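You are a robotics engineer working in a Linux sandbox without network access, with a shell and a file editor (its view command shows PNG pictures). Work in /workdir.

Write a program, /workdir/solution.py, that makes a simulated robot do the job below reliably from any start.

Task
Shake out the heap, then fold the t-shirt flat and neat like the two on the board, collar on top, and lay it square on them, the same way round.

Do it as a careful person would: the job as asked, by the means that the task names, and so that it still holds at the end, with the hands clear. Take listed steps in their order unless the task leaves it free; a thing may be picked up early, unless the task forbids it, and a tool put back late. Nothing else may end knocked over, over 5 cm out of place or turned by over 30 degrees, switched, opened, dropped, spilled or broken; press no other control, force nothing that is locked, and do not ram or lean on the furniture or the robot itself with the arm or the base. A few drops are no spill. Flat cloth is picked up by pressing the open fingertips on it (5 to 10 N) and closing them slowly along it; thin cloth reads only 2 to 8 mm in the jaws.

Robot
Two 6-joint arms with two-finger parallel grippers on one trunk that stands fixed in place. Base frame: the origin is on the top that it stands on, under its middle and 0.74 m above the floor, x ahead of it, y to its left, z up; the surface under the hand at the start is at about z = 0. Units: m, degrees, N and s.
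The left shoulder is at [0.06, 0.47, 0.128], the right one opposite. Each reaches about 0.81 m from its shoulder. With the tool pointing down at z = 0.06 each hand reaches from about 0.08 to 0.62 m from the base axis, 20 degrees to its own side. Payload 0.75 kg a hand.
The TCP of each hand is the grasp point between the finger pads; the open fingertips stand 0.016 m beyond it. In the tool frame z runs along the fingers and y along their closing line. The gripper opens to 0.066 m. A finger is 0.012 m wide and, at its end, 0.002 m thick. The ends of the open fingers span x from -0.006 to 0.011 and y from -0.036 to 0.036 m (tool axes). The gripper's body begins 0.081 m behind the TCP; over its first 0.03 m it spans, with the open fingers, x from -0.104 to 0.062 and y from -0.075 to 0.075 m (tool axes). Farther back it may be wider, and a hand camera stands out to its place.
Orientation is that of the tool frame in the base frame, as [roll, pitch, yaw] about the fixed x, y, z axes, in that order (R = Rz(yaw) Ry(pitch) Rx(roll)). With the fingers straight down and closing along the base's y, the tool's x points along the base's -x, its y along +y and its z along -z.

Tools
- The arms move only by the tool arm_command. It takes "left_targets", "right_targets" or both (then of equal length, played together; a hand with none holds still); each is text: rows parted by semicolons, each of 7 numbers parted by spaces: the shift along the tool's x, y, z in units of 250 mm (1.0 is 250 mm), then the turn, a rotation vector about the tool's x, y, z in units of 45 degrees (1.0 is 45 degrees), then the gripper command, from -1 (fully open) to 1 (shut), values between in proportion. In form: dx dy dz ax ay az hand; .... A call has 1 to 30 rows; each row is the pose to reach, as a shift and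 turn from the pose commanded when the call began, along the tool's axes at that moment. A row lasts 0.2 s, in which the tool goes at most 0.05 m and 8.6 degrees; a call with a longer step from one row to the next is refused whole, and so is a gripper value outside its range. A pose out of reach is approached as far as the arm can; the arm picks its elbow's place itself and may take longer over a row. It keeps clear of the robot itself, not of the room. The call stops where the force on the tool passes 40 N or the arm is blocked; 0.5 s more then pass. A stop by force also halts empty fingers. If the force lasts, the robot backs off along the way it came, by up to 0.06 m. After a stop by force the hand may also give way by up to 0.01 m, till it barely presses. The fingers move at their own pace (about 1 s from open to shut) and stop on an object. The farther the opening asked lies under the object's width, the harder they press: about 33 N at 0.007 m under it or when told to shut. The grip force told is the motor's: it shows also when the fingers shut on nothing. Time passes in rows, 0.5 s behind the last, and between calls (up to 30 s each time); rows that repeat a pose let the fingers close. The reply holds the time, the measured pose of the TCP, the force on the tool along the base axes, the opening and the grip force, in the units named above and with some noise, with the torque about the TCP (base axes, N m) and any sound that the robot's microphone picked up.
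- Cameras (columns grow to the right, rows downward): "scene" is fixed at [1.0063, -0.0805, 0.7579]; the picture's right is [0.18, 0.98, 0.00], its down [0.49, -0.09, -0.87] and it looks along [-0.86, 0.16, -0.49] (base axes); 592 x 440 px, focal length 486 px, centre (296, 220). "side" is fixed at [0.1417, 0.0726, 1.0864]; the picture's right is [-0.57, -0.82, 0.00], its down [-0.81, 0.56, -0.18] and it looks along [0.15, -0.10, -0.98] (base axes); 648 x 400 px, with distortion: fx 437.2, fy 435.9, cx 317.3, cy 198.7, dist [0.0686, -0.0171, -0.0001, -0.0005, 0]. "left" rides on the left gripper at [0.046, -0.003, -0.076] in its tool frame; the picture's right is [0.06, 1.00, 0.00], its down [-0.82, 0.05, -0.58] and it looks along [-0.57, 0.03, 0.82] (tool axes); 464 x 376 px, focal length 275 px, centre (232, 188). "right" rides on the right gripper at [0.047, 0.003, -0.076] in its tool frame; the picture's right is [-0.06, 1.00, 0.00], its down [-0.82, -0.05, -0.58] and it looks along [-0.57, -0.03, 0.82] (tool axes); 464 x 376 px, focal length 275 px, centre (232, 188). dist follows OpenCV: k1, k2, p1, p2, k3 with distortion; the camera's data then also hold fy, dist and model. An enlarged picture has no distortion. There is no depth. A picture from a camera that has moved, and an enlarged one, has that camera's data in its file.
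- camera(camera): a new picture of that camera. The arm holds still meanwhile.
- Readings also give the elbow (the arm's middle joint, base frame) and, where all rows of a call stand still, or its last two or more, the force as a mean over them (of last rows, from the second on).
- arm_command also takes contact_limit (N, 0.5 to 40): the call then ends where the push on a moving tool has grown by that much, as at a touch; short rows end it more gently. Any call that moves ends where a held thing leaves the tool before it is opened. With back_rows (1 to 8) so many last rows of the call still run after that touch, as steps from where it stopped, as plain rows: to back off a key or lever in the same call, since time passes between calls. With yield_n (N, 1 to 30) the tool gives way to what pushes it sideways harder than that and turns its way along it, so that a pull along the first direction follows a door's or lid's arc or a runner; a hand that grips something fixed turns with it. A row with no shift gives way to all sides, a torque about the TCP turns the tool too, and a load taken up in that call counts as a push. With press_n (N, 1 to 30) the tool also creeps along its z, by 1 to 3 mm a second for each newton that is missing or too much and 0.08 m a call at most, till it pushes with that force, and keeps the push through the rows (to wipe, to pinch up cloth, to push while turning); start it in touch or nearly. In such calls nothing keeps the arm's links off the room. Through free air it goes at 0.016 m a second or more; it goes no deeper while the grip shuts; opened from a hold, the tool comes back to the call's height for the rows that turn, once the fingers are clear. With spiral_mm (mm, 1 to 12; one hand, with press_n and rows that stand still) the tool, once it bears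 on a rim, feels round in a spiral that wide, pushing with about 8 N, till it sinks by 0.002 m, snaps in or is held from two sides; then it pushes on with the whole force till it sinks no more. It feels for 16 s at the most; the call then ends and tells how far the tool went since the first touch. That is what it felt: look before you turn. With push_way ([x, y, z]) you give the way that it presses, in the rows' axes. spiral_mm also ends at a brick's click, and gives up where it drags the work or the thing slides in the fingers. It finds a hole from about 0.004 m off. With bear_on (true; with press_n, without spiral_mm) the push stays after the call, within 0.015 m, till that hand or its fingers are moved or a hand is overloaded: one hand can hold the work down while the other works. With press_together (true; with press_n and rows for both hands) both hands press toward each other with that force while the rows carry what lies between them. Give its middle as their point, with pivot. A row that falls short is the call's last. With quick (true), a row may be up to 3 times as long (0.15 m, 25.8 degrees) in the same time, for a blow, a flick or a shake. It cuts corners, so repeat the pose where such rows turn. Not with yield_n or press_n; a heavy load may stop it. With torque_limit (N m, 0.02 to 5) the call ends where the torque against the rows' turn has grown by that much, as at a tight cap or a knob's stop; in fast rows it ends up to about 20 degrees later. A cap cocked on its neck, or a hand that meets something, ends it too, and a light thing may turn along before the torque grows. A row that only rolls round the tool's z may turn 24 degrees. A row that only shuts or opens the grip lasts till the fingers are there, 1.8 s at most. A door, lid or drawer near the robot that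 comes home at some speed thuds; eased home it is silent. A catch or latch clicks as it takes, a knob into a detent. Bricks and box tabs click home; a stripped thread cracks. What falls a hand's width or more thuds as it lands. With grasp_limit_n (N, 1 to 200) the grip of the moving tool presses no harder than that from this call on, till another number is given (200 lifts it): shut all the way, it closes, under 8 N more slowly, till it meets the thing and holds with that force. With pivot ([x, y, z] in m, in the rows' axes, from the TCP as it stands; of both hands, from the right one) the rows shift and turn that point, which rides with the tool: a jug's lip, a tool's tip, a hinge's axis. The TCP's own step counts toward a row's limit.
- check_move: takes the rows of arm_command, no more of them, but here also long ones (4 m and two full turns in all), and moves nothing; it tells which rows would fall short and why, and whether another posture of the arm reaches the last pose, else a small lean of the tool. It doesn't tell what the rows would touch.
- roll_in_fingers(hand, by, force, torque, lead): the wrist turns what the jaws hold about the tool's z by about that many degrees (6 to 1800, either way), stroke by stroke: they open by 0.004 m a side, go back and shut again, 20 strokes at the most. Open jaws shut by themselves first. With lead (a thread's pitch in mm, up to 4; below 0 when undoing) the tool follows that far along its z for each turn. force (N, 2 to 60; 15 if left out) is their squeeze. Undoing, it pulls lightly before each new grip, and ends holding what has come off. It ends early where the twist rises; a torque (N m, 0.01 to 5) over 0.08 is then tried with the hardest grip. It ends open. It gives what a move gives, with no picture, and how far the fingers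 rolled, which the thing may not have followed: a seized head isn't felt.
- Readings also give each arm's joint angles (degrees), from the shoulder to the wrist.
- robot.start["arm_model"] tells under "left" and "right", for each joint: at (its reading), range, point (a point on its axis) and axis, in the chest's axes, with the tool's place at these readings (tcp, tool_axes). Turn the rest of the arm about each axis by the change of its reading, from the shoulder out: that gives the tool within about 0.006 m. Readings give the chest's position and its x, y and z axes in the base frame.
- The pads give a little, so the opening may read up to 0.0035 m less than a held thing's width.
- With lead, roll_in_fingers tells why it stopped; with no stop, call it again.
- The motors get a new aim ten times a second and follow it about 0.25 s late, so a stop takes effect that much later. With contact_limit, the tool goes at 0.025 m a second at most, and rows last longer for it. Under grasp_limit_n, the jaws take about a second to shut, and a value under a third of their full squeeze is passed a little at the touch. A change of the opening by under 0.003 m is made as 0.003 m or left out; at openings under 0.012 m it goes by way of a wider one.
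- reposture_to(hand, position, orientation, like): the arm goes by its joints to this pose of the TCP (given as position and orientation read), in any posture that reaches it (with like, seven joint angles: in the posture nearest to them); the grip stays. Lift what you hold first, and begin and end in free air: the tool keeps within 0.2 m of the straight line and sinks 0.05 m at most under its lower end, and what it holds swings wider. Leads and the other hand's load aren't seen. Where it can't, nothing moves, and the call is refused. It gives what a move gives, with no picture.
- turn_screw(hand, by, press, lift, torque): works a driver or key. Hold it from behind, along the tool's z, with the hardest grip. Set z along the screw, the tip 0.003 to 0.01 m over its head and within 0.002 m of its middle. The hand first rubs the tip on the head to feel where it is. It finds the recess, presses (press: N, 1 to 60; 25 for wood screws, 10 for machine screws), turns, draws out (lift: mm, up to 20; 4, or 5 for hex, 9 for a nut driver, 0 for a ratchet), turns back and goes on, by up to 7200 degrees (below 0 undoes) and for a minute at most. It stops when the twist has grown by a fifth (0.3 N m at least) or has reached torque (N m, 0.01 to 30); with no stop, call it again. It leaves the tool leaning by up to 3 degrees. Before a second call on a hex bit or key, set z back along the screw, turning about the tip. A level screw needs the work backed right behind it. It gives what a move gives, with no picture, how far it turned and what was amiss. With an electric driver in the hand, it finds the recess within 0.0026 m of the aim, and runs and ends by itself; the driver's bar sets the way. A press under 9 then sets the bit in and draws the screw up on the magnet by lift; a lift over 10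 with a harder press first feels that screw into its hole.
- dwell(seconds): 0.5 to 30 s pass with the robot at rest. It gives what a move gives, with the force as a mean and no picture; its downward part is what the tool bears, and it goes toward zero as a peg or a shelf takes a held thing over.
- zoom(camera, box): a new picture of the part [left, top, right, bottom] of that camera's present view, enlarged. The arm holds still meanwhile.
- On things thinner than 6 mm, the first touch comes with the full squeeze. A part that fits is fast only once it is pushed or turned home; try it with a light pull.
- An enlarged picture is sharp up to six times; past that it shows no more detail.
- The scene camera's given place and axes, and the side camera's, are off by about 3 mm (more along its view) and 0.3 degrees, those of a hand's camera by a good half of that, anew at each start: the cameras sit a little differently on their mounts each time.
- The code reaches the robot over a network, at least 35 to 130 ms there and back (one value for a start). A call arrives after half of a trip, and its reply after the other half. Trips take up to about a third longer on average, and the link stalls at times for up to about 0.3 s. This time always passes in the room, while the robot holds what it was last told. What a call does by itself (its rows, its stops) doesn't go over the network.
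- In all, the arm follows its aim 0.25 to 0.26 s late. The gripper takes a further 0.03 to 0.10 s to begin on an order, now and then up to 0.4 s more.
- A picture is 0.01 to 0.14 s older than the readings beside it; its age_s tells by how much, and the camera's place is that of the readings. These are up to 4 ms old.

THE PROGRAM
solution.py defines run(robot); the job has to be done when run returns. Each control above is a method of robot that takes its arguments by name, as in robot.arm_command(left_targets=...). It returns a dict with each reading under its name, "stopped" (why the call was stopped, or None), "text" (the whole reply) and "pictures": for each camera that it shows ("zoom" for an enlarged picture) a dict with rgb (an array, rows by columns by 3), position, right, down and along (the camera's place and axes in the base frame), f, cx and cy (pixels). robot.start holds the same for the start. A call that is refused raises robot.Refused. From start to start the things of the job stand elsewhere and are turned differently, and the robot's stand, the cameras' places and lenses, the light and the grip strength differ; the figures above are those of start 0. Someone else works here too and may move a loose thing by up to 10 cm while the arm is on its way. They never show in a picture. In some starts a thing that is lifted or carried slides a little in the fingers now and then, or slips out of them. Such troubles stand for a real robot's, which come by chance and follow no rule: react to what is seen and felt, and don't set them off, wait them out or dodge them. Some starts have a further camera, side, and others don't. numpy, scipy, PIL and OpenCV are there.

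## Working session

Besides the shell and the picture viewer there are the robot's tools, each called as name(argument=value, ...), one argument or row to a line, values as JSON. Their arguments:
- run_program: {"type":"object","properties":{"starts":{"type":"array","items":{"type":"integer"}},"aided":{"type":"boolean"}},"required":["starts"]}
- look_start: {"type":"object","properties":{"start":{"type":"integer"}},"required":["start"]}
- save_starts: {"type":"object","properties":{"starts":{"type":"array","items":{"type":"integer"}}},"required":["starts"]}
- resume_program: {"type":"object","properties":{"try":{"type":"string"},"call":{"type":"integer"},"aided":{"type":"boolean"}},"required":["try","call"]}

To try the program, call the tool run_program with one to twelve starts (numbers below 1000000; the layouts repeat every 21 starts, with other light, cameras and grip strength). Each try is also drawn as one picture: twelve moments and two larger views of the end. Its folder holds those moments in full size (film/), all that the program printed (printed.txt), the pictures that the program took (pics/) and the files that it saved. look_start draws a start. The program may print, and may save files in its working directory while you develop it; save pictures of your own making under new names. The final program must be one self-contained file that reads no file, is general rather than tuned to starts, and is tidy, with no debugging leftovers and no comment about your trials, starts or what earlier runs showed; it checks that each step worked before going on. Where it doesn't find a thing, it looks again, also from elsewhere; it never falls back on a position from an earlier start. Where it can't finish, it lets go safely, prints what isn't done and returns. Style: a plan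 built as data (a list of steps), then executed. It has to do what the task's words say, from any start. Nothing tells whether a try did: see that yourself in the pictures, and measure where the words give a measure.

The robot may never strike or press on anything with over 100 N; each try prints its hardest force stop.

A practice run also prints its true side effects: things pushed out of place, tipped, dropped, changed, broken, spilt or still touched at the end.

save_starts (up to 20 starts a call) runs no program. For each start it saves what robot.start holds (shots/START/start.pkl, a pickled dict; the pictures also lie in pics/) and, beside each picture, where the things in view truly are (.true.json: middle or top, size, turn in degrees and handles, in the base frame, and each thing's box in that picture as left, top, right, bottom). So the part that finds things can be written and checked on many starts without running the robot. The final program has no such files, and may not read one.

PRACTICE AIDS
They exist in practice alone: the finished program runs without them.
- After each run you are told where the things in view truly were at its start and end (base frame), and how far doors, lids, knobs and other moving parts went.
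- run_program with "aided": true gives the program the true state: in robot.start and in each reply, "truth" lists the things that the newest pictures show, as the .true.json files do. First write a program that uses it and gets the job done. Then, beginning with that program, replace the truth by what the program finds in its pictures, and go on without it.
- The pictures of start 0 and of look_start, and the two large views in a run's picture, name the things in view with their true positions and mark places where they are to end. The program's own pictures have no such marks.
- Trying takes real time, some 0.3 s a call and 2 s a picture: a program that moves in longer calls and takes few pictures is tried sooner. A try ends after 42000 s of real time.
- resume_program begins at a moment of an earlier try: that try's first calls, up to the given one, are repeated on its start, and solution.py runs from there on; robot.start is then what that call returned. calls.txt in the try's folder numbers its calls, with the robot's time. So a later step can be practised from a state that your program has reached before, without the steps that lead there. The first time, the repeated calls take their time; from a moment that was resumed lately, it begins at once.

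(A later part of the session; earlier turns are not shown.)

```bash
cd /workdir; cat src/f_board.py
```

```text
SHOWN, TAPER = np.array([0.205, 0.231]), 0.06  # the pile's outline, which narrows toward its lower end
NAME = np.array([-0.007, 0.005])  # where the line of letters lies on the folded shirts
STEPS = np.arange(14) * 0.015  # how far a stroke has gone
DRIFT = 0.12  # a stroke may go astray by that share of its length
DRAG = dict(press_n=9, push_way=np.array([0, 0, -1]))
GYRATION = 0.18  # friction holds the board back as if at that radius
RIM = 0.129  # the t of the board's bare rim, beyond the collars
LOOKOUT = pose((-0.09, 0.172, 0.4), tilt=35, lean=5, roll=-150, opening=JAWS)  # the left hand's camera looks down on the bay


class Glimpse:
    """The pile as a camera shows it near where it is expected: the rays to its outline and the places of its print."""

    def __init__(self, sight, tint, expected, margin, fingertips=None):
        self.eye, self.light, self.pivot = sight.eye, sight.light, fingertips
        searched = sight.seen & sight.behind(expected, margin)
        red = sight.coloured(tint) & searched
        self.cloth = largest(closed(red, 0.012), red)
        require(area(self.cloth) > 0.008, 'the pile is not seen')
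        self.marks = GRID[(depth_in(self.cloth) > 0.008) & (sight.light > -0.45) & (sight.strength < 0.2)]
        edge = outline(self.cloth)[::2]
        fingers = grown(depth_in((sight.light < -0.75) & (sight.strength < 0.25)) > 0.018, 0.022)
        hidden = ~searched | (~sight.clear if fingertips is None else fingers)
        self.rays = raised(edge[~lookup(grown(hidden, 0.006), edge)], sight.height) - sight.eye

    def places(self, rays, height, tilt=(0, 0, 0)):
        """Where rays meet a level. A hand is turned by an unknown tilt about its fingertips."""
        eye = self.eye
        if self.pivot is not None:
            turn = Rotation.from_rotvec(tilt)
            eye, rays = self.pivot + turn.apply(eye - self.pivot), turn.apply(rays)
        return eye[:2] + rays[:, :2] * ((height - eye[2]) / rays[:, 2:])

    def rough_frame(self):
        """The print lies toward the hem."""
        require(len(self.marks) > 20, 'the way round of the pile is not seen')
        middle, _, angle = cv2.minAreaRect(GRID[self.cloth].astype(np.float32))
        away = bearing(middle - self.marks.mean(0))
        return Frame(middle, away + wrap(angle - away, 90))


class Portrait:
    """The pile's top shirt from above: its outline, the frame of its print, and the signs of creases. A pleat makes the
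    print shorter or bows its line of letters, and a crumpled shirt is unevenly lit."""

    def __init__(self, glimpse, angle, top):
        require(len(glimpse.marks) * CELL ** 2 > PRINT_AREA / 2, 'the front of the shirt does not show')
        marks = glimpse.places(raised(glimpse.marks, top - 0.005) - glimpse.eye, top)
        self.name, self.edge = lettering(marks, angle), glimpse.places(glimpse.rays, top - 0.013)
        s, t = self.name.local(marks).T
        self.shrinkage, self.bow = PRINT_HEIGHT + np.percentile(t, 1), np.polyfit(s / 0.06, t, 2, w=t > -0.016)[0]
        plain = (depth_in(glimpse.cloth) > 0.012) & ~grown(painted(cv2.convexHull(glimpse.marks.astype(np.float32))[:, 0]), 0.008)
        shade, weight = (cv2.GaussianBlur(field * plain, (0, 0), 8) for field in (glimpse.light, 1.0))
        plain &= self.name.local(GRID)[..., 1] < 0.01
        self.mottle = abs(cv2.GaussianBlur(glimpse.light, (0, 0), 0.8)[plain] - shade[plain] / weight[plain]).sum() / max(plain.sum(), 1)


def outside(glimpses, pile, top, size=SHOWN, tilt=(0, 0, 0)):
    """How far each ray passes outside the pile, along s and along t, at the level where it comes closest."""
    levels = [np.vstack([glimpse.places(glimpse.rays, height, tilt) for glimpse in glimpses]) for height in np.linspace(0.018, top - 0.01, 3)]
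    local = pile.local(levels)
    off = abs(local) - size / 2 + np.maximum(-local[..., 1:], 0) * (TAPER, 0)
    return off[off.max(2).argmin(0), np.arange(off.shape[1])]


def fit_pile(glimpses, guess, top):
    """The pile's frame that agrees best with the glimpses, whatever the tilt of the hand."""
    def off(values):
        return outside(glimpses, Frame(values[:2], values[2]), top, values[3:5], values[5:])

    def misses(values):
        return np.r_[off(values).max(1), (values[3:5] - SHOWN).repeat(20) * 0.3, values[5:] * 0.1]

    require(sum(len(glimpse.rays) for glimpse in glimpses) > 40, 'the pile is not seen')
    values = [*guess.origin, guess.angle, *SHOWN, 0, 0, 0]
    for loss in ('soft_l1', 'cauchy'):
        values = optimize.least_squares(misses, values, loss=loss, f_scale=0.003, x_scale=[1, 1, 300, 1, 1, 3, 3, 3]).x
    fitting = (abs(off(values)) < 0.006) & (off(values) < 0.006).all(1, keepdims=True)
    require(fitting.any(1).mean() > 0.5 and fitting.sum(0).min() > 20, 'the pile is not made out')
    return Frame(values[:2], values[2])


class Strokes:
    """The ways to drag the board with fingertips that press on a surface and lean. A stroke takes a hitch some way, both
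    in the board's own axes, and so moves the board along an arc. Places are complex here: t - is."""

    def __init__(self, hitches, surface, closings, leans):
        self.surface, self.stances = surface, np.transpose(list(itertools.product(closings, leans)))
        s, t, self.ways = np.transpose([(s, t, way) for s, t in hitches for way in range(0, 360, 15)])
        self.hitches, way = t - 1j * s, np.exp(1j * np.radians(self.ways))
        self.wrists, self.failures = self.hitches - (HAND + FINGERTIP) * np.sin(np.radians(np.median(leans))), np.zeros(len(s))
        rates = (self.hitches.conj() * way).imag / (GYRATION ** 2 + abs(self.hitches) ** 2)
        self.turns = rates[:, None] * STEPS
        self.shifts = (way - 1j * rates * self.hitches)[:, None] * STEPS * np.exp(0.5j * self.turns) * np.sinc(self.turns / 2 / np.pi)

    def frames(self, start, kind, steps):
        shifts = self.shifts[kind, :steps + 1]
        return [Frame(start.place((-shift.imag, shift.real)), start.angle + np.degrees(turn)) for shift, turn in zip(shifts, self.turns[kind])]

    def hitch(self, kind):
        return -self.hitches[kind].imag, self.hitches[kind].real

    def poses(self, kind, frames):
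        """The left hand's poses for a stroke through the frames."""
        ways, leans = self.stances
        poses = np.stack([standing('left', raised(frame.place(self.hitch(kind)), self.surface), frame.angle + ways, leans, PINCH)
                          for frame in frames], 1)
        gaps = clearance('left', poses.reshape(-1, 7), []).reshape(len(poses), -1).min(1)
        best = np.argmin(60 * np.maximum(0.025 - gaps, 0) + abs(leans - leans[0]) / 20 + (poses[:, :, ROLL] ** 2).max(1) / 130 ** 2)
        require(gaps[best] > 0.004, 'the hand has no room')
        return poses[best]

    def search(self, start, goal, shift, turn, discs):
        """The first strokes (kind, steps) of the best ways to get that near the goal and keep the board off the discs (x, y, radius)."""
        places, angles, costs = np.array([complex(*start.origin)]), np.radians([start.angle]), np.zeros(1)
        firsts, found = None, []
        for _ in range(4):
            places = places[:, None, None] + np.exp(1j * angles)[:, None, None] * self.shifts
            angles = angles[:, None, None] + self.turns
            facing = np.exp(1j * angles)
            hand, wrist = (places + facing * part[:, None] for part in (self.hitches, self.wrists))
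            lack = np.maximum(abs(abs(wrist - complex(*SHOULDER['left'][:2])) - 0.39) - 0.17, 0) + np.maximum(0.11 - abs(hand + 0.01), 0)
            for x, y, radius in discs:
                local = (complex(x, y) - places) / facing
                gap = np.hypot(np.maximum(abs(local.real) - BOARD[1] / 2, 0), np.maximum(abs(local.imag) - BOARD[0] / 2, 0))
                lack += np.maximum(radius + DRIFT * STEPS - gap, 0)
            costs = (costs[:, None, None] + 0.02 + 0.03 * self.failures[:, None] + 0.1 * STEPS + 4 * lack.cumsum(2) + (STEPS == 0)).ravel()
            places, angles = places.ravel(), angles.ravel()
            left = np.hypot(abs(places - complex(*goal.origin)), shift / turn * wrap(np.degrees(angles) - goal.angle))
            left = np.maximum(left - shift / 3, 0)
            best = np.argsort(costs + left)[:30000]
            cells = np.rint(np.column_stack([places[best].real, places[best].imag, 0.25 * angles[best]]) / 0.015)
            best = best[np.sort(np.unique(cells, axis=0, return_index=True)[1])[:600000 // self.turns.size]]
            firsts = best if firsts is None else firsts[best // self.turns.size]
            places, angles, costs = places[best], angles[best], costs[best]
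            found += zip(costs + 3 * left[best], firsts)
        return [divmod(first, len(STEPS)) for first in dict.fromkeys(first for _, first in sorted(found))]


class Board:
    """Finds the board with the pile, and slides it about with the left hand. Only that hand reaches it where it belongs."""

    def __init__(self, arms, eyes, hands):
        self.arms, self.eyes, self.hands = arms, eyes, hands
        self.home, self.top, self.lag = None, PILE_TOP, 0.01
        self.by_pile = Strokes(lattice(0.065, 0.08, 0.07), PILE_TOP, range(0, 360, 45), (0, -15, 15))
        self.by_rim = Strokes([(s, RIM) for s in (-0.09, -0.045, 0, 0.045, 0.09)], BOARD_TOP, [-90], (-23, -17, -12))

    def glimpse_from(self, there, expected, margin):
        self.arms.move(*self.hands.release(['left']), leg({'left': there}, 0.5, swing=True), leg({'left': there}, rows=2))
        return Glimpse(self.eyes.sight('left', self.top - 0.005), self.eyes.tint, expected, margin, self.arms.measured('left')[:3])

    def glimpse(self, expected, margin, back, height):
        """Look at a place with the left hand's camera, from nearer its shoulder."""
        back = min(back, distance(expected.origin, SHOULDER['left'][:2]) - 0.21)
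        spot = Frame(expected.origin, azimuth('left', expected.origin)).place((0, -back))
        tilt = max(bearing((height + 0.045, back + 0.046)) - 47, -22)
        return self.glimpse_from(pose(raised(spot, height), tilt=tilt, opening=JAWS), expected, margin)

    def from_afar(self, expected, margin):
        """The glimpses of the fixed cameras."""
        self.hands.park()
        glimpses = []
        for camera in self.eyes.cameras:
            with contextlib.suppress(Trouble):
                glimpses.append(Glimpse(self.eyes.sight(camera, self.top - 0.005), self.eyes.tint, expected, margin))
        return glimpses

    def locate(self, expected, margin=0.05):
        """Find the pile near where it is expected: with the fixed cameras and, if they do not make it out, the hand's as well."""
        glimpses = self.from_afar(expected, margin)
        with contextlib.suppress(Trouble):
            return self.eyes.note_pile(fit_pile(glimpses, expected, self.top))
        glimpses += [self.glimpse(expected, margin + 0.03, *view) for view in ((0.2, 0.27), (0.1, 0.27), (0.2, 0.13))]
        self.eyes.note_pile(fit_pile(glimpses, expected, self.top))

    def find(self):
        """Find the pile afresh: first where it was, or where the fixed cameras saw other cloth, then all round behind the mast."""
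        seen = sorted((GRID[blob].mean(0) for blob in blobs(self.eyes.elsewhere & grown(self.eyes.top, 0.1), 0.004)), key=np.linalg.norm)
        guesses = [place for place in seen if distance(place, SHOULDER['left'][:2]) < 0.65][:1]
        guesses += [SHOULDER['left'][:2] + 0.45 * heading(angle) for angle in (-135, -165, -110)]
        for guess in ([self.eyes.pile.origin] if self.eyes.pile else []) + guesses:
            with contextlib.suppress(Trouble):
                middle = GRID[self.glimpse(Frame(guess, 0), 0.15, 0.2, 0.27).cloth].mean(0)
                return self.locate(self.glimpse(Frame(middle, 0), 0.12, 0.2, 0.27).rough_frame())
        raise Trouble('the pile is not found')

    def track(self, expected):
        """Find the pile where it is expected, or else afresh."""
        try:
            self.locate(expected)
        except Trouble:
            self.find()

    def rim_place(self, hitch, height):
        """Where a hitch lies, as the board's wooden border shows at that height to the hand just above it."""
        def rate(place):
            return lookup(closeness, place(border)).sum(1) - 100 * distance(place(hitch)[:, 0], pile.place(hitch))

        sight, pile, half = self.eyes.sight('left', height), self.eyes.pile, BOARD / 2 - 0.002
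        near = sight.seen & (distance(GRID, pile.place(hitch)) < 0.1)
        table = near & (sight.light >= np.percentile(sight.light[near], 85))
        red, yellow = -np.diff(sight.tint - np.median(sight.tint[table], 0)).transpose(2, 0, 1)
        wood = sight.seen & (yellow > 0.12) & (red > 0) & (red < 1.6 * yellow) & (sight.light > sight.light[table].mean() - 1)
        closeness, border = ndimage.gaussian_filter(wood * 2.0, 1.5), lattice(*half, 0.005)
        border = border[(abs(border) > half - 0.001).any(1)]
        board, rating = best_frame(rate, pile.origin, pile.angle + np.arange(-15, 15.1, 1.5), 0.05, 0.002)
        require(rating > 8, 'the rim of the board is not seen')
        return board.place(hitch)

    def press(self, spot):
        """Bring the fingertips just over the pile's height above a spot, and press down till they sink no more."""
        self.arms.move(leg({'left': changed(spot, z=PILE_TOP + 0.01)}, 0.08), strictly=True)
        for _ in range(6):
            before = self.arms.aim['left']
            self.arms.move(leg({'left': before}, rows=8), **DRAG)
            if before[Z] - self.arms.aim['left'][Z] < 0.004:
                break

    def hitch_on(self, spot, hitch):
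        """Set the fingertips on a hitch. The rim is narrow: aim at it by eye, and see that they have come down on it."""
        fingers, outward = tool_axes('left', spot[None])[0, :, 2], self.eyes.pile.axes[1]
        above, near = ({'left': spot + pose(fingers / fingers[2] * height + (0, 0, 0.013))} for height in (0.13, 0.035))
        self.arms.move(*self.hands.release(['left']), leg(above, 0.6, swing=True))
        self.arms.move(leg(near, 0.3), leg(near), strictly=True)
        if hitch[1] != RIM:
            return self.press(changed(spot, xy=spot[:2] + self.arms.aim['left'][:2] - self.arms.measured('left')[:2]))
        spot = changed(spot, xy=self.rim_place(hitch, BOARD_TOP) + self.arms.aim['left'][:2] - self.arms.measured('left')[:2])
        for _ in range(4):
            self.press(spot)
            tip = self.arms.measured('left')
            on_pile = tip[Z] > BOARD_TOP + THICKNESS
            beyond = -0.008 if on_pile else (tip[:2] - self.rim_place(hitch, tip[Z] - 0.005)) @ outward
            if not on_pile and beyond < 0.009:
                return
            self.arms.move(leg({'left': changed(tip, z=PILE_TOP + THICKNESS, opening=PINCH)}, 0.15), strictly=True)
            spot[:2] -= min(beyond, 0.012) * outward
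        raise Trouble('the fingers do not come down on the rim')

    def stroke(self, poses):
        """Take the board along under the pressing fingertips. Overshoot by what the arm lags."""
        poses[:, :3] += self.arms.aim['left'][:3] - poses[0, :3]
        way, end = unit(poses[-1, :2] - poses[-2, :2]), poses[-1, :2]
        beyond = changed(poses[-1], xy=end + self.lag * way)
        self.arms.move(*(leg({'left': p}, 0.1) for p in [*poses[1:], beyond, beyond]), **DRAG)
        self.lag = np.clip(self.lag + (end - self.arms.aim['left'][:2]) @ way, 0.005, 0.03)

    def pat(self, places):
        """Pat the top shirt down at these places of the pile."""
        legs, pile = self.hands.release(['left']), self.eyes.pile
        for place in pile.place(places):
            down = self.hands.pinches({'left': (place, pile.axes[1])}, leeway=0, surface=PILE_TOP)[0]['left']
            down = changed(down, opening=0.05)
            up = {'left': changed(down, z=self.top + 0.05)}
            legs += [leg(up, 0.45), leg({'left': down}, 0.2), leg({'left': down}), leg(up, 0.2)]
        self.arms.move(*legs)

    def portrait(self):
        """Look down on the pile in the bay. The hand always stands the same way, so its camera errs the same way."""
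        return Portrait(self.glimpse_from(LOOKOUT, self.eyes.pile, 0.09), self.eyes.pile.angle, self.top)

    def is_at(self, goal, shift, turn):
        return distance(self.eyes.pile.origin, goal.origin) < shift and abs(wrap(self.eyes.pile.angle - goal.angle)) < turn

    def bring(self, goal, shift, turn, cloth=()):
        """Slide the board till it is that near the goal, looking after each stroke. It keeps off the robot and the cloth.
        Once the shirt is on the pile, the fingers would spoil it there and take the rim instead."""
        discs = [(0, 0, MAST_FOOT + 0.004), (*SHOULDER['left'][:2], 0.118)] + [(*place, 0.008) for place in cloth]
        strokes = self.by_rim if self.top > PILE_TOP else self.by_pile
        for _ in range(9):
            if self.is_at(goal, shift, turn):
                return
            for kind, steps in strokes.search(self.eyes.pile, goal, shift, turn, discs)[:30]:
                frames = strokes.frames(self.eyes.pile, kind, steps)
                with contextlib.suppress(Trouble):
                    poses = strokes.poses(kind, frames)
                    break
            else:
                raise Trouble('there is no way to move the board')
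            hitch, used = strokes.hitch(kind), strokes.hitches == strokes.hitches[kind]
            strokes.failures += used
            self.hitch_on(poses[0], hitch)
            self.stroke(poses)
            self.track(frames[-1])
            strokes.failures -= used * (distance(self.eyes.pile.place(hitch), frames[0].place(hitch)) > STEPS[steps] / 3)
        require(self.is_at(goal, shift, turn), 'the board does not get to its place')
```

```bash
cd /workdir; cat runs/028_start149/printed.txt | cut -c1-200 | grep -v "^ " | tail -30; grep -nE "STROKE|PILE|RIM|s: |Could" runs/028_start149/log.txt | cut -c1-220 | awk 'NR>0' | tail -120 | head -75
```

```text
34 s: spread the shirt
145 s: fold the shirt across
164 s: check the cross fold
168 s: fetch the board
279 s: fold the sides under on the pile
329 s: check the shirt on the pile
t=334 n=199 Could not check the shirt on the pile: the shirt is creased.
334 s: make room
422 s: shake out the heap
456 s: spread the shirt
490 s: fold the shirt across
509 s: check the cross fold
512 s: fetch the board
581 s: fold the sides under on the pile
628 s: check the shirt on the pile
633 s: put the board back
t=666 n=412 Could not put the board back: the fingers do not come down on the rim.
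666 s: put the board back
t=862 n=563 Could not put the board back: the board does not get to its place.
862 s: put the board back
t=1013 n=687 Could not put the board back: the board does not get to its place.
1013 s: put the board back
t=1161 n=808 Could not put the board back: the board does not get to its place.
1161 s: put the board back
t=1329 n=931 Could not put the board back: the board does not get to its place.
1329 s: put the board back
t=1472 n=1039 Could not put the board back: the board does not get to its place.
1472 s: put the board back
TIME UP
t=1486 calls=1051 wall=150 min
3002:  RIM n=663 shift=[0.006, 0.011] tip=[-0.012, 0.009] z=0.057 f=[-0.215, 0.184],19.0 f=[-0.222, 0.173],18.0 s=[-0.23, 0.174],20.0
3025:  RIM n=668 shift=[-0.002, 0.011] tip=[0.008, -0.005] z=0.016 f=[-0.216, 0.183],18.0 f=[-0.225, 0.171],18.0 s=[-0.231, 0.174],20.0
3048:  PILE n=673 [-0.223, 0.17] 16.6
3049:  STROKE (-0.00,0.13) 75x1 -> [-0.222, 0.18] 18.8
3067:  RIM n=677 shift=[-0.015, 0.01] tip=[0.02, 0.01] z=0.058 f=[-0.212, 0.177],17.0 f=[-0.219, 0.166],17.0 s=[-0.228, 0.168],19.0
3090:  RIM n=682 shift=[0.002, 0.012] tip=[-0.014, -0.006] z=0.017 f=[-0.213, 0.176],17.0 f=[-0.221, 0.165],17.0 s=[-0.228, 0.167],19.0
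3113:  PILE n=687 [-0.224, 0.178] 18.3
3118:  STROKE (-0.00,0.13) 285x1 -> [-0.217, 0.17] 16.1
3131:  RIM n=691 shift=[0.006, 0.011] tip=[-0.016, 0.011] z=0.052 f=[-0.212, 0.184],18.0 f=[-0.219, 0.172],18.0 s=[-0.228, 0.174],20.0
3154:  RIM n=696 shift=[0.006, 0.013] tip=[0.002, -0.009] z=0.018 f=[-0.213, 0.183],18.0 f=[-0.221, 0.171],18.0 s=[-0.229, 0.173],20.0
3177:  PILE n=701 [-0.219, 0.168] 15.7
3178:  STROKE (-0.00,0.13) 90x1 -> [-0.222, 0.178] 18.0
3196:  RIM n=705 shift=[0.002, 0.011] tip=[0.001, 0.014] z=0.054 f=[-0.208, 0.176],17.0 f=[-0.215, 0.165],16.0 s=[-0.224, 0.167],19.0
3219:  RIM n=710 shift=[-0.005, 0.011] tip=[0.007, -0.004] z=0.015 f=[-0.209, 0.175],17.0 f=[-0.217, 0.164],16.0 s=[-0.225, 0.166],19.0
3242:  PILE n=715 [-0.222, 0.179] 19.1
3243:  STROKE (-0.00,0.13) 270x1 -> [-0.219, 0.17] 16.9
3256:  RIM n=718 shift=[0.001, 0.01] tip=[-0.013, 0.011] z=0.053 f=[-0.212, 0.186],19.0 f=[-0.218, 0.174],18.0 s=[-0.228, 0.175],20.0
3279:  RIM n=723 shift=[0.004, 0.011] tip=[0.0, -0.008] z=0.017 f=[-0.213, 0.185],19.0 f=[-0.22, 0.173],19.0 s=[-0.228, 0.175],20.0
3302:  PILE n=728 [-0.221, 0.167] 15.8
3303:  STROKE (-0.00,0.13) 75x1 -> [-0.22, 0.177] 18.0
3321:  RIM n=732 shift=[0.002, 0.011] tip=[0.001, 0.011] z=0.056 f=[-0.21, 0.175],17.0 f=[-0.217, 0.163],17.0 s=[-0.226, 0.165],19.0
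3344:  RIM n=737 shift=[0.004, 0.012] tip=[-0.0, -0.006] z=0.016 f=[-0.211, 0.174],17.0 f=[-0.218, 0.162],16.0 s=[-0.227, 0.165],18.0
3367:  PILE n=742 [-0.221, 0.177] 18.9
3368:  STROKE (-0.00,0.13) 255x1 -> [-0.222, 0.167] 16.7
3381:  RIM n=745 shift=[0.003, 0.009] tip=[-0.011, 0.009] z=0.052 f=[-0.21, 0.185],18.0 f=[-0.216, 0.172],18.0 s=[-0.227, 0.174],20.0
3404:  RIM n=750 shift=[0.006, 0.011] tip=[-0.001, -0.006] z=0.017 f=[-0.211, 0.183],18.0 f=[-0.218, 0.171],18.0 s=[-0.227, 0.173],20.0
3427:  PILE n=755 [-0.223, 0.163] 15.7
3428:  STROKE (-0.00,0.13) 75x1 -> [-0.222, 0.174] 17.9
3446:  RIM n=759 shift=[-0.015, 0.01] tip=[0.019, 0.011] z=0.054 f=[-0.212, 0.172],17.0 f=[-0.218, 0.16],16.0 s=[-0.229, 0.162],18.0
3469:  RIM n=764 shift=[0.002, 0.011] tip=[-0.013, -0.006] z=0.016 f=[-0.213, 0.171],16.0 f=[-0.22, 0.159],16.0 s=[-0.23, 0.161],18.0
3492:  PILE n=769 [-0.224, 0.168] 17.6
3493:  STROKE (-0.00,0.13) 75x1 -> [-0.223, 0.179] 19.8
3511:  RIM n=773 shift=[0.009, 0.01] tip=[-0.015, 0.012] z=0.053 f=[-0.213, 0.177],18.0 f=[-0.218, 0.165],17.0 s=[-0.23, 0.166],19.0
3529:  RIM n=777 shift=[0.0, 0.021] tip=[0.01, -0.017] z=0.031 f=[-0.213, 0.177],18.0 f=[-0.219, 0.164],17.0 s=[-0.23, 0.166],19.0
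3552:  PILE n=782 [-0.224, 0.167] 17.3
3553:  STROKE (-0.04,0.13) 165x8 -> [-0.326, 0.133] 27.6
3571:  RIM n=786 shift=[-0.004, 0.008] tip=[0.008, 0.004] z=0.059 f=[-0.213, 0.177],18.0 f=[-0.219, 0.164],17.0 s=[-0.23, 0.166],19.0
3594:  RIM n=791 shift=[-0.008, 0.009] tip=[0.003, -0.005] z=0.016 f=[-0.215, 0.176],18.0 f=[-0.222, 0.162],17.0 s=[-0.231, 0.166],19.0
3610:  PILE n=795 [-0.328, 0.135] 25.0
3611:  STROKE (-0.09,0.13) 240x4 -> [-0.345, 0.081] 21.0
3624:  RIM n=798 shift=[-0.003, 0.013] tip=[0.001, 0.004] z=0.050 f=[-0.317, 0.147],27.0 f=[-0.322, 0.132],27.0 s=[-0.33, 0.135],28.0
3647:  RIM n=803 shift=[-0.002, 0.01] tip=[-0.0, -0.005] z=0.013 f=[-0.319, 0.145],27.0 f=[-0.325, 0.129],27.0 s=[-0.332, 0.133],28.0
3670:  PILE n=808 [-0.351, 0.087] 20.3
3675:  STROKE (0.09,0.13) 15x13 -> [-0.222, 0.165] 43.8
3688:  RIM n=812 shift=[-0.008, 0.019] tip=[0.005, 0.0] z=0.049 f=[-0.344, 0.079],22.0 f=[-0.338, 0.094],22.0 s=[-0.352, 0.083],23.0
3711:  RIM n=817 shift=[-0.007, 0.01] tip=[0.007, 0.007] z=0.004 f=[-0.34, 0.093],22.0 f=[-0.345, 0.078],22.0 s=[-0.354, 0.082],23.0
3727:  PILE n=821 [-0.326, 0.097] 18.3
3728:  STROKE (0.04,0.13) 15x10 -> [-0.208, 0.163] 31.3
3746:  RIM n=825 shift=[-0.005, -0.005] tip=[-0.012, 0.032] z=0.034 f=[-0.339, 0.093],22.0 f=[-0.344, 0.079],22.0 s=[-0.353, 0.083],23.0
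3764:  RIM n=829 shift=[-0.007, -0.019] tip=[0.007, 0.012] z=0.003 f=[-0.34, 0.092],22.0 f=[-0.346, 0.077],22.0 s=[-0.354, 0.082],23.0
3792:  RIM n=835 shift=[-0.005, -0.005] tip=[0.018, -0.027] z=0.029 f=[-0.341, 0.091],21.0 f=[-0.347, 0.077],21.0 s=[-0.355, 0.081],23.0
3808:  PILE n=839 [-0.328, 0.095] 17.6
3809:  STROKE (-0.09,0.13) 180x2 -> [-0.351, 0.081] 20.3
3827:  RIM n=843 shift=[-0.005, -0.014] tip=[-0.003, 0.04] z=0.051 f=[-0.341, 0.091],21.0 f=[-0.347, 0.077],21.0 s=[-0.355, 0.081],23.0
3850:  RIM n=848 shift=[-0.007, -0.032] tip=[0.007, 0.015] z=0.002 f=[-0.345, 0.088],22.0 f=[-0.351, 0.074],22.0 s=[-0.359, 0.079],23.0
3873:  RIM n=853 shift=[0.004, -0.016] tip=[-0.0, -0.022] z=0.029 f=[-0.346, 0.088],22.0 f=[-0.351, 0.073],22.0 s=[-0.359, 0.078],23.0
3896:  PILE n=858 [-0.369, 0.065] 23.3
3897:  STROKE (-0.09,0.13) 90x3 -> [-0.375, 0.097] 29.1
3915:  RIM n=862 shift=[-0.005, 0.005] tip=[0.001, 0.007] z=0.048 f=[-0.365, 0.071],26.0 f=[-0.369, 0.056],26.0 s=[-0.377, 0.06],27.0
3938:  RIM n=867 shift=[-0.004, 0.0] tip=[0.001, -0.001] z=0.010 f=[-0.366, 0.069],26.0 f=[-0.372, 0.054],26.0 s=[-0.378, 0.059],27.0
3954:  PILE n=871 [-0.381, 0.083] 29.4
3955:  STROKE (0.09,0.13) 0x13 -> [-0.226, 0.156] 47.0
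3968:  RIM n=874 shift=[-0.006, 0.017] tip=[0.004, -0.002] z=0.050 f=[-0.375, 0.078],31.0 f=[-0.372, 0.093],31.0 s=[-0.383, 0.081],32.0
3991:  RIM n=879 shift=[-0.006, 0.01] tip=[0.003, 0.003] z=0.004 f=[-0.373, 0.092],31.0 f=[-0.376, 0.077],31.0 s=[-0.385, 0.08],32.0
4007:  PILE n=883 [-0.21, 0.114] 63.0
4008:  STROKE (-0.09,0.13) 30x3 -> [-0.214, 0.159] 62.4
4021:  RIM n=886 shift=[0.011, 0.006] tip=[-0.01, 0.016] z=0.047 f=[-0.209, 0.126],63.0 f=[-0.203, 0.112],63.0 s=[-0.212, 0.11],63.0
4044:  RIM n=891 shift=[0.008, 0.007] tip=[0.004, -0.006] z=0.014 f=[-0.21, 0.125],63.0 f=[-0.205, 0.11],63.0 s=[-0.213, 0.109],63.0
4060:  PILE n=895 [-0.211, 0.114] 63.0
4061:  STROKE (-0.09,0.13) 30x3 -> [-0.215, 0.158] 62.4
4074:  RIM n=898 shift=[0.009, 0.005] tip=[-0.015, 0.016] z=0.060 f=[-0.21, 0.126],63.0 f=[-0.204, 0.112],63.0 s=[-0.213, 0.109],63.0
4097:  RIM n=903 shift=[0.011, 0.009] tip=[-0.001, -0.012] z=0.017 f=[-0.211, 0.125],63.0 f=[-0.206, 0.11],63.0 s=[-0.213, 0.109],64.0
4113:  PILE n=907 [-0.212, 0.113] 63.3
4114:  STROKE (-0.04,0.13) 30x3 -> [-0.212, 0.158] 64.6
4127:  RIM n=910 shift=[0.013, 0.008] tip=[-0.016, 0.01] z=0.058 f=[-0.211, 0.126],63.0 f=[-0.205, 0.112],63.0 s=[-0.213, 0.109],64.0
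```

```bash
cd /workdir; cat dev/shim.py | head -150; cat tmp/st.py | head -40
```

```text
# ---- development shim
import json, sys, time, traceback
_run, _LOG, _T0 = run, open('log.txt', 'w'), time.time()
def say(*a): print(*a, file=_LOG, flush=True)
def r3(v, n=3): return np.round(np.asarray(v, float), n).tolist()
class TimeUp(BaseException): pass
class Logged:
    def __init__(s, robot):
        s.r, s.start, s.Refused, s.n, s.cpu, s.t, s.last = robot, robot.start, robot.Refused, 0, time.process_time(), 0, robot.start
    def __getattr__(s, name):
        def call(**k):
            if time.time() - _T0 > CAP * 60 and not FINISHING[0]: raise TimeUp()
            cpu = time.process_time() - s.cpu; s.n += 1
            try: r = getattr(s.r, name)(**k)
            except s.Refused as e: s.n -= 1; say('REFUSED', name, e); raise
            finally: s.cpu = time.process_time()
            s.t = r.get('time_s', s.t); s.last = r
            where = '/'.join(f.name for f in traceback.extract_stack()[:-1] if f.name not in ('run', 'call', 'send', 'move', '<module>', 'w', '<listcomp>', 'co2', 'p2'))
            where = where.split('/')[-3:]
            o = f"[{s.n} t={s.t:.1f} w={time.time()-_T0:.0f} cpu={cpu:.2f}] {name} {'/'.join(where)} " + ' '.join(f'{a}={v.count(";")+1 if a.endswith("targets") else v}' for a, v in k.items())
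            for cam, p in (r.get('pictures') or {}).items() if name in ('camera', 'zoom') else ():
                cam = cam if name == 'camera' else 'z' + k['camera']
                cv2.imwrite(f'my{s.n:03d}_{cam}.png', p['rgb'][..., ::-1]); json.dump({a: np.asarray(v).tolist() for a, v in p.items() if a != 'rgb'}, open(f'my{s.n:03d}_{cam}.json', 'w'))
            if r.get('stopped'): o += f" STOP={r['stopped']}"
            for h in HANDS:
                if h + '_targets' in k:
                    o += f"\n     {h[0]} p={r[h+'_position']} o={r[h+'_orientation']} F={r[h+'_contact_force']} op={r[h+'_opening']} gf={r[h+'_grip_force']} q={[round(q) for q in r[h+'_joint angles']]}"
            if name == 'arm_command':
                extra = [l for l in r['text'].splitlines() if not l.startswith(('left_', 'right_', 'time_s', 'chest')) and l.strip()]
                if extra: o += '\n     TEXT ' + ' | '.join(extra)[:400]
            say(o)
            for t in r.get('truth') or []:
                if t['name'].endswith('t-shirt') and 'own_corners' in t and (name not in ('camera', 'zoom') or k['camera'] != 'side'):
                    say('     TRUTH', json.dumps({a: t.get(a) for a in ('own_corners', 'neck', 'top_z', 'lies_open')}))
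            return r
        return call
FINISHING = [False]
def run(robot):
    G = globals()
    c = robot.start['pictures']['scene']['position'] if 'scene' in robot.start.get('pictures', {}) else (0, 0)
    V = VARIANTS.get((round(float(c[0]), 3), round(float(c[1]), 3)), {}); G.update(V); say('variant', V); print('variant', V)
    R = Logged(robot)
    for t in robot.start.get('truth') or []: say('START', t)
    def snap():
        if SNAP: R.camera(camera='scene')
    def after(cls, name, fn):
        old = getattr(cls, name)
        def w(self, *a, **k):
            o = old(self, *a, **k); fn(self, o, *a); return o
        setattr(cls, name, w)
    def sent(self, o, rows, options):
        for h, p in rows.items(): say(f'     {h[0]} aim={r3(p[-1,:3])} {r3(p[-1,3:6],0)} got={r3(self.measured(h)[:3])} {r3(self.measured(h)[3:6],0)}')
    after(Arms, 'send', sent)
    after(Hands, 'hoist', lambda *a: snap())
    def closeup(cam, points):
        P = robot.start['pictures'].get(cam)
        if P is None or not SNAP: return
        u, v = project(P, np.asarray(points, float)); h, w = P['rgb'].shape[:2]
        box = [int(max(u.min(), 0)), int(max(v.min(), 0)), int(min(u.max(), w - 1)), int(min(v.max(), h - 1))]
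        if box[2] - box[0] > 20 and box[3] - box[1] > 20:
            with contextlib.suppress(R.Refused): R.zoom(camera=cam, box=box)
    def carried(self, o, *a):
        if sys._getframe(2).f_code.co_name in ('lay', 'trail', 'put_down'): return
        P = [self.arms.aim[h][:3] for h in HANDS]
        closeup('scene', [p * (1, 1, k) + (x, y, 0.05 * k) for p in P for k in (0, 1) for x in (-.16, .16) for y in (-.12, .12)])
    after(Hands, 'carry', carried)
    def portrait(s, near=True):
        p = s.eyes.pile
        for cam in ('side', 'scene'): closeup(cam, [raised(c, z) for c in corners(p, BOARD + 0.08) for z in (0, 0.09)])
        if SNAP and near:
            with contextlib.suppress(Trouble): s.glimpse(p, 0.1, 0.1, 0.27)
            for t in R.last.get('truth') or []: say('  NOW', t)
    after(Job, 'put_back', lambda s, o: s.board.top > PILE_TOP and portrait(s.board))
    before0 = Board.pat
    def pat2(s, *a):
        s.hands.park(); portrait(s, near=False); return before0(s, *a)
    Board.pat = pat2
    after(Job, 'measure_piece', lambda s, o: closeup('side', [raised(s.piece.place((a, b)), 0) for a in (-.3, .3) for b in (-.04, .29)]))
    after(Shirt, '__init__', lambda s, o, *a: say(f'  SHIRT n={R.n} o={r3(s.origin)} a={s.angle:.1f} up={s.face_up} shown={s.shown:.2f} lack={s.lacking:.2f} cov={s.covered:.2f} stray={s.stray:.2f} open={s.is_open()}'))
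    after(Job, 'survey', lambda s, o: say('  SITES', *[f'{r3(f.origin)} {f.angle}' for f in (s.runway, s.berth, s.pocket)]))
    co = G['cheapest_of']
    def co2(plans, *m):
        why = []
        def p2(plan, *c):
            tag = plan.__name__ + ':' + ','.join('-' if a is None else ('H' if a.is_hem else 'q' if a.is_square else 'o') if isinstance(a, Tip) else str(a) for a in c)
            try: o = plan(*c); why.append((round(float(o[0]), 1), tag)); return o
            except Trouble as e: why.append((999, tag + ' ' + str(e)[-12:])); raise
        try: return co([(p2, *p) for p in plans], *m)
        finally: say('  CHOICE', sys._getframe(1).f_code.co_name, sorted(why)[:4], [w[1] for w in why if w[0] == 999 and ('side' in w[1] or 'H,H' in w[1])][:4])
    G['cheapest_of'] = co2
    def before(cls, name, fn):
        old = getattr(cls, name)
        def w(self, *a, **k):
            fn(self, *a); return old(self, *a, **k)
        setattr(cls, name, w)
    before(Job, 'lay', lambda s, kind, landing, *a: say(f"  LAY n={R.n} t={R.t:.0f} {kind} {a[:3]}"))
    bm = Job.by_middle
    def bm2(s):
        try: return bm(s)
        except Trouble as e: say('  MIDDLE', e); raise
    Job.by_middle = bm2
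    def piled(s, o, p):
        if TRUE and 'truth' in R.last and not any('board' in t['name'] for t in R.last['truth']): sys._getframe(2).f_locals['self'].glimpse(p, 0.1, 0.2, 0.27)
        T = sorted((t for t in R.last.get('truth') or [] if 'own_corners' not in t and 'tub' not in t['name']), key=lambda t: -t['centre'][2])
        say(f'  PILE n={R.n} {r3(p.origin)} {p.angle:.1f}', *[f"| {t['name'][:1]} {r3((p.origin - t['centre'][:2]) * 1000, 0)} {wrap(p.angle - t['yaw'] - 90):.0f}" for t in T])
    after(Eyes, 'note_pile', piled)
    after(Strokes, 'poses', lambda s, o, k, fr: say(f'  STROKE ({-s.hitches[k].imag:.2f},{s.hitches[k].real:.2f}) {s.ways[k]:.0f}x{len(fr)-1} -> {r3(fr[-1].origin)} {fr[-1].angle:.1f}'))
    after(Board, 'rim_place', lambda s, o, h, z: say(f'  RIM n={R.n} shift={r3(s.eyes.pile.axes @ (o - s.eyes.pile.place(h)))} tip={r3(s.eyes.pile.axes @ (s.arms.measured("left")[:2] - o))} z={s.arms.measured("left")[Z]:.3f}', *[f"{t['name'][:1]}={t['centre'][:2]},{t['yaw'] + 90}" for t in R.last.get('truth') or [] if 'board' in t['name'] or 'folded' in t['name']]))
    bo = G['borders']
    def bo2(v, f, axis, lines):
        o = bo(v, f, axis, lines); say(f'  BORDERS n={R.n} axis={axis} {r3(np.asarray(o)[:, ::max(len(lines) // 3, 1)])}'); return o
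    G['borders'] = bo2
    after(Job, 'measure_piece', lambda s, o: say(f'  PIECE {r3(s.piece.origin)} {s.piece.angle:.1f} length={s.grips[1]:.3f}'))
    def nearer():
        with contextlib.suppress(R.Refused): R.zoom(camera='left', box=[110, 70, 370, 330])
    def judged(s, o):
        old = s.top == PILE_TOP
        if old: MODEL[:] = [o]; say(f'  BEFORE n={R.n}', *[t for t in R.last.get('truth') or [] if 'folded' in t['name']]); return
        a = MODEL[0].name.angle; b = Frame(MODEL[0].name.place(-NAME), a)
        t = f'off={r3(b.local(o.name.origin))} turn={wrap(o.name.angle - a):.1f} jut={r3(np.percentile(abs(b.local(o.edge)), 99, 0) - FOLDED / 2)} shrink={o.shrinkage:.4f} bow={o.bow:.4f} crease={o.mottle:.3f}'
        say(f'  JUDGE n={R.n} ' + t); nearer(); portrait(s)
    MODEL = []
    after(Board, 'portrait', judged)
    req = G['require']
    def soft(c, m):
        if not c and sys._getframe(1).f_code.co_name in SOFT: say('  SOFT', m); print('soft:', m)
        else: req(c, m)
    G['require'] = soft
    def staged(name, fn):
        def w(job):
            say(f'== {name} t={R.t:.0f} n={R.n}')
            try: fn(job)
            except Trouble as e:
                say('  TROUBLE', e, '/'.join(f'{f.name}:{f.lineno}' for f in traceback.extract_tb(e.__traceback__)[1:])); print(f't={R.t:.0f} n={R.n}', end=' '); snap(); raise
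        return w
    new = {fn: staged(name, getattr(Job, fn.__name__)) for name, fn, *_ in PLAN}
    PLAN[:] = [(name, new[fn], new[back], t) for name, fn, back, t in PLAN]
    try: _run(R)
    except TimeUp: print('TIME UP'); say('TIME UP')
    except Exception: say(traceback.format_exc()); print(traceback.format_exc()[-600:])
    FINISHING[0] = True
    for cam in robot.start['pictures']:
        if cam in ('side', 'scene'): R.camera(camera=cam)
    print(f't={R.t:.0f} calls={R.n} wall={(time.time()-_T0)/60:.0f} min')
import glob,re,json,sys,numpy as np
for f in sorted(sum((glob.glob(f'/workdir/runs/{r}_start*/log.txt') for r in sys.argv[1:]),[])):
    P=None; S=None; back=False; o=[]; T=None; rel0=None; fe=[]
    for l in open(f):
        if l.startswith('=='): back='put the board' in l
        if 'TRUTH' in l: T=json.loads(l.split('TRUTH')[1])
        m=re.match(r'  STROKE (\S+) (\d+)x(\d+) -> (\[.*?\]) (\S+)',l)
        if m:
            S=(np.array(eval(m[4])),float(m[5]),m[3])
            if back and rel0 is None and T: a=np.radians(P[1]); R=np.array([[np.sin(a),-np.cos(a)],[np.cos(a),np.sin(a)]]); rel0=(np.array(T['own_corners']+[T['neck']])[:,:2]-P[0])@R.T
        m=re.match(r'  PILE n=\d+ (\[.*?\]) (\S+)',l)
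        if m:
            Q=(np.array(eval(m[1])),float(m[2]))
            if S:
                d=S[0]-P[0]; s=f"{np.linalg.norm(d)*1000:.0f}>{(Q[0]-P[0])@d/np.linalg.norm(d)*1000:.0f}"
                if back and T:
                    a=np.radians(Q[1]); R=np.array([[np.sin(a),-np.cos(a)],[np.cos(a),np.sin(a)]]); rel=(np.array(T['own_corners']+[T['neck']])[:,:2]-Q[0])@R.T; s+=f"({np.linalg.norm((rel-rel0).mean(0))*1000:.0f})"
                (o if back else fe).append(s); S=None
            P=Q
    if o: print(f.split('/')[3][1:].replace('_start','/'),'fetch',*fe,'| back',*o)
```

```bash
cd /workdir; grep -nE "STROKE|PILE|^==|TROUBLE" runs/028_start149/log.txt | cut -c1-90 | awk -F: '$1>500 && $1<3000' | cut -d: -f2- | paste -sd' ' | sed 's/  */ /g; s/== /\n== /g' | cut -c1-1800; grep START runs/028_start149/log.txt | cut -c1-200
```

```text
 PILE n=118 [-0.178, 0.164] 35.6 STROKE (-0.07,0.08) 330x8 -> [-0.084, 0.171] 20.2 PILE n=127 [-0.082, 0.166] 21.9 STROKE (0.07,-0.08) 150x2 -> [-0.106, 0.167] 18.0 PILE n=138 [-0.105, 0.167] 19.0 STROKE (-0.07,-0.08) 15x10 -> [0.016, 0.205] 2.4 PILE n=147 [0.022, 0.207] 5.2 STROKE (0.07,-0.08) 105x1 -> [0.019, 0.218] 3.3 PILE n=156 [0.02, 0.222] 2.9 STROKE (0.07,0.08) 255x3 -> [0.015, 0.186] -2.7 PILE n=165 [0.017, 0.183] -1.7 
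== fold the sides under on the pile t=279 n=167 
== check the shirt on the pile t=329 n=192 TROUBLE the shirt is creased inspect:1502/soft:1698/require:61 
== make room t=334 n=200 PILE n=218 [0.016, 0.183] -1.6 STROKE (-0.07,0.00) 180x10 -> [-0.115, 0.169] 13.6 PILE n=227 [-0.12, 0.169] 9.7 STROKE (-0.07,0.08) 135x13 -> [-0.257, 0.219] 36.4 PILE n=237 [-0.267, 0.223] 32.4 STROKE (-0.07,-0.08) 240x6 -> [-0.254, 0.156] 44.6 PILE n=247 [-0.255, 0.157] 41.7 STROKE (0.07,-0.08) 315x4 -> [-0.21, 0.159] 49.9 PILE n=256 [-0.208, 0.165] 48.6 
== shake out the heap t=422 n=256 
== spread the shirt t=456 n=276 
== fold the shirt across t=490 n=297 
== check the cross fold t=509 n=308 
== fetch the board t=512 n=312 PILE n=319 [-0.207, 0.165] 48.7 STROKE (-0.07,0.00) 15x9 -> [-0.145, 0.268] 35.4 PILE n=328 [-0.145, 0.268] 37.8 STROKE (0.07,0.08) 240x9 -> [-0.142, 0.166] 19.5 PILE n=338 [-0.144, 0.157] 22.4 STROKE (-0.07,-0.08) 15x13 -> [0.012, 0.209] 0.7 PILE n=347 [0.019, 0.21] 5.3 STROKE (0.07,0.08) 240x3 -> [0.004, 0.179] -0.8 PILE n=356 [0.006, 0.177] 0.3 
== fold the sides under on the pile t=581 n=358 
== check the shirt on the pile t=628 n=383 
== put the board back t=633 n=390 STROKE (-0.04,0.13) 165x7 -> [-0.088, 0.176] 9.3 TROUBLE the fingers do not come down on the rim w:1620/put_back:1508/bring:1183/hit 
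== put the board back t=666 n=413 STROKE (0.09,0.13) 30x4 -> [0.044, 0.191] 8.9 PILE n=441 [-0.005, 0.183] 0.1 STROKE (-0.09,0.13) 180x2 -> [-0.031, 0.176] 2.8 PILE n=467 [-0.054, 0.168] 3.0 STROKE (0.04,0.13) 45x4 -> [-0.022, 0.196] 11.2 PILE n=481 [-0.023, 0.199] 9.1 STROKE (-0.00,0.13) 165x13 -> [-0.214, 0.19] 16.7 PILE n=495 [-0.217, 0.186] 17.8 STROKE (-0.00,0.13) 240x1 -> [-0.222, 0.175] 15.8 PILE n=508 [-0.225, 0.174] 14.6 STROKE (0.04,0.13) 30x1 -> [-0.214, 0.181] 16.3 PILE n=522 [-0.214, 0.182] 16.8 STROKE (-0.00,0.13) 210x1 -> [-0.225, 0.173] 15.7 PILE n=536 [-0.223, 0.171] 14.9 STROKE (0.04,0.13) 45x1 -> [-0.216, 0.179] 17.0 PILE n=550 [-0.215, 0.18] 17.2 STROKE (-0.00,0.13) 210x1 -> [-0.226, 0.172] 16.1 PILE n=563 [-0.225, 0.169] 15.0 TROUBLE the board does not get to its place w:1620/put_back:1508/bring:1187/soft:16 
== put the board back t=862 n=564 STROKE (0.04,0.13) 45x1 -> [-0.218, 0.177] 17.1 PILE n=578 [-0.219, 0.177] 17.3 STROKE (0.04,0.13) 60x1 -> [-0.216, 0.187] 19.6 PILE n=592 [-0.221, 0.176] 17.2 STROKE (-0.00,0.13) 90x1 -> [-0.224, 0.186] 19.5 PILE n=606 [-0.226, 0.183] 18.8 STROKE (-0.00,0.13) 285x1 -> [-0.22, 0.175] 16.7 PILE n=619 [-0.221, 0.173] 16.8 STROKE (-0.00,0.13) 90x1 -> [-0.224, 0.182] 19.0 PILE n=633 [-0.226, 0.182] 19.0 STROKE (-0.00,0.13) 285x1 -> [-0.219, 0.174] 16.9 PILE n=646 [-0.219, 0.172] 16.8 STROKE (-0.00,0.13) 105x1 -> [-0.225, 0.18] 19.0 PILE n=660 [-0.225, 0.178] 19.0 STROKE (-0.00,0.13) 285x1 -> [-0.219, 0.17] 16.8
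START {'name': 'junior t-shirt', 'centre': [0.027, -0.199, 0.035], 'corners': [[0.078, -0.29, 0.006], [0.143, -0.176, 0.01], [-0.005, -0.112, 0.01], [-0.097, -0.228, 0.004]], 'top_z': 0.127, 'own_corn
START {'name': 'shirt tub', 'centre': [0.463, -0.283, 0.045], 'size': [0.31, 0.235, 0.09], 'yaw': 43.0, 'tilt': 0, 'foot_top_z': [0.0, 0.09]}
```

```bash
cd /workdir/tmp; python st.py 026 027 028 | cut -c1-260
```

```text
26/105 fetch 150>156 107>116 66>74 | back 81>90(5) 162>166(14) 69>59(13)
26/109 fetch 139>149 134>136 96>98 | back 74>92(18) 179>183(15) 150>134(7) 44>38(8)
26/111 fetch 82>85 88>95 63>71 22>26 | back 107>98(5) 133>111(22) 23>23(22)
26/112 fetch 123>131 107>112 60>67 40>44 | back 108>121(16) 67>70(19) 136>128(15)
26/113 fetch 68>76 136>155 79>77 70>77 40>42 | back 94>95(5) 14>24(12) 108>107(15) 140>128(7) 52>45(4)
26/115 fetch 173>177 66>70 67>71 | back 176>182(7) 125>113(20)
26/116 fetch 163>173 130>142 68>76 | back 95>101(13) 162>170(18) 41>34(18) 57>56(19)
26/118 fetch 160>177 91>91 47>55 118>128 38>41 63>63 | back 67>68(2) 188>193(6) 145>145(7) 119>7(20) 148>149(9) 93>117(7) 22>23(5)
26/119 fetch 127>137 107>116 139>142 11>16 25>27 | back 81>105(8) 58>59(6) 162>164(5) 92>93(4)
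26/122 fetch 91>100 101>104 36>39 106>114 38>42 25>24 | back 89>87(2) 188>188(8) 151>157(7) 90>80(8)
27/126 fetch 164>172 80>84 68>72 | back 90>98(10) 80>85(29) 58>59(35) 69>62(30)
27/129 fetch 94>103 139>146 12>16 38>38 | back 81>87(7) 14>18(8) 175>176(7) 47>47(6)
27/131 fetch 147>158 47>57 48>53 71>77 41>44 | back 103>110(7) 130>133(7) 110>109(5)
27/132 fetch 94>104 70>78 66>74 | back 61>63(6) 176>175(7)
27/140 fetch 141>138 112>120 139>140 23>28 | back 108>119(17) 176>178(26) 90>93(19) 43>49(18)
27/144 fetch 136>144 40>43 152>155 45>46 | back 74>71(11) 30>31(11) 174>177(12) 69>71(14)
27/145 fetch 136>149 119>126 60>66 39>41 | back 67>73(10) 44>48(15) 81>90(17) 87>90(15) 58>68(19)
28/148 fetch 118>118 107>117 102>111 48>53 38>42 | back 95>103(9) 175>163(24) 50>43(15)
28/149 fetch 127>136 110>116 94>96 24>23 127>133 11>15 36>39 132>137 146>157 68>67 45>47 120>120 102>111 164>171 34>35 | back 40>-8(4) 27>51(2) 43>44(3) 191>194(3) 12>14(2) 13>14(3) 14>14(3) 11>12(4) 14>15(4) 11>10(4) 10>-2(4) 10>8(5) 10>11(6) 9>10(6) 11>12(7)
28/151 fetch 129>128 172>180 55>55 | back 74>84(12) 160>165(12) 109>101(15)
28/152 fetch 146>154 23>32 163>165 35>38 38>40 | back 88>86(3) 174>164(21) 115>122(20)
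28/156 fetch 153>159 90>100 59>63 35>38 38>41 | back 94>90(7) 180>189(4) 42>42(4) 58>57(8)
28/159 fetch 85>97 133>142 59>67 41>40 | back 81>72(7) 153>156(2) 85>77(10)
28/160 fetch 160>169 96>96 83>91 37>36 88>91 | back 60>66(5) 188>191(2) 159>165(11) 158>160(2) 57>58(2)
28/166 fetch 147>161 76>82 83>89 42>37 | back 68>63(7) 188>193(16) 129>142(6) 66>70(6)
28/167 fetch 131>138 120>124 72>70 | back 108>116(19) 162>162(21) 29>20(24) 61>72(27)
```

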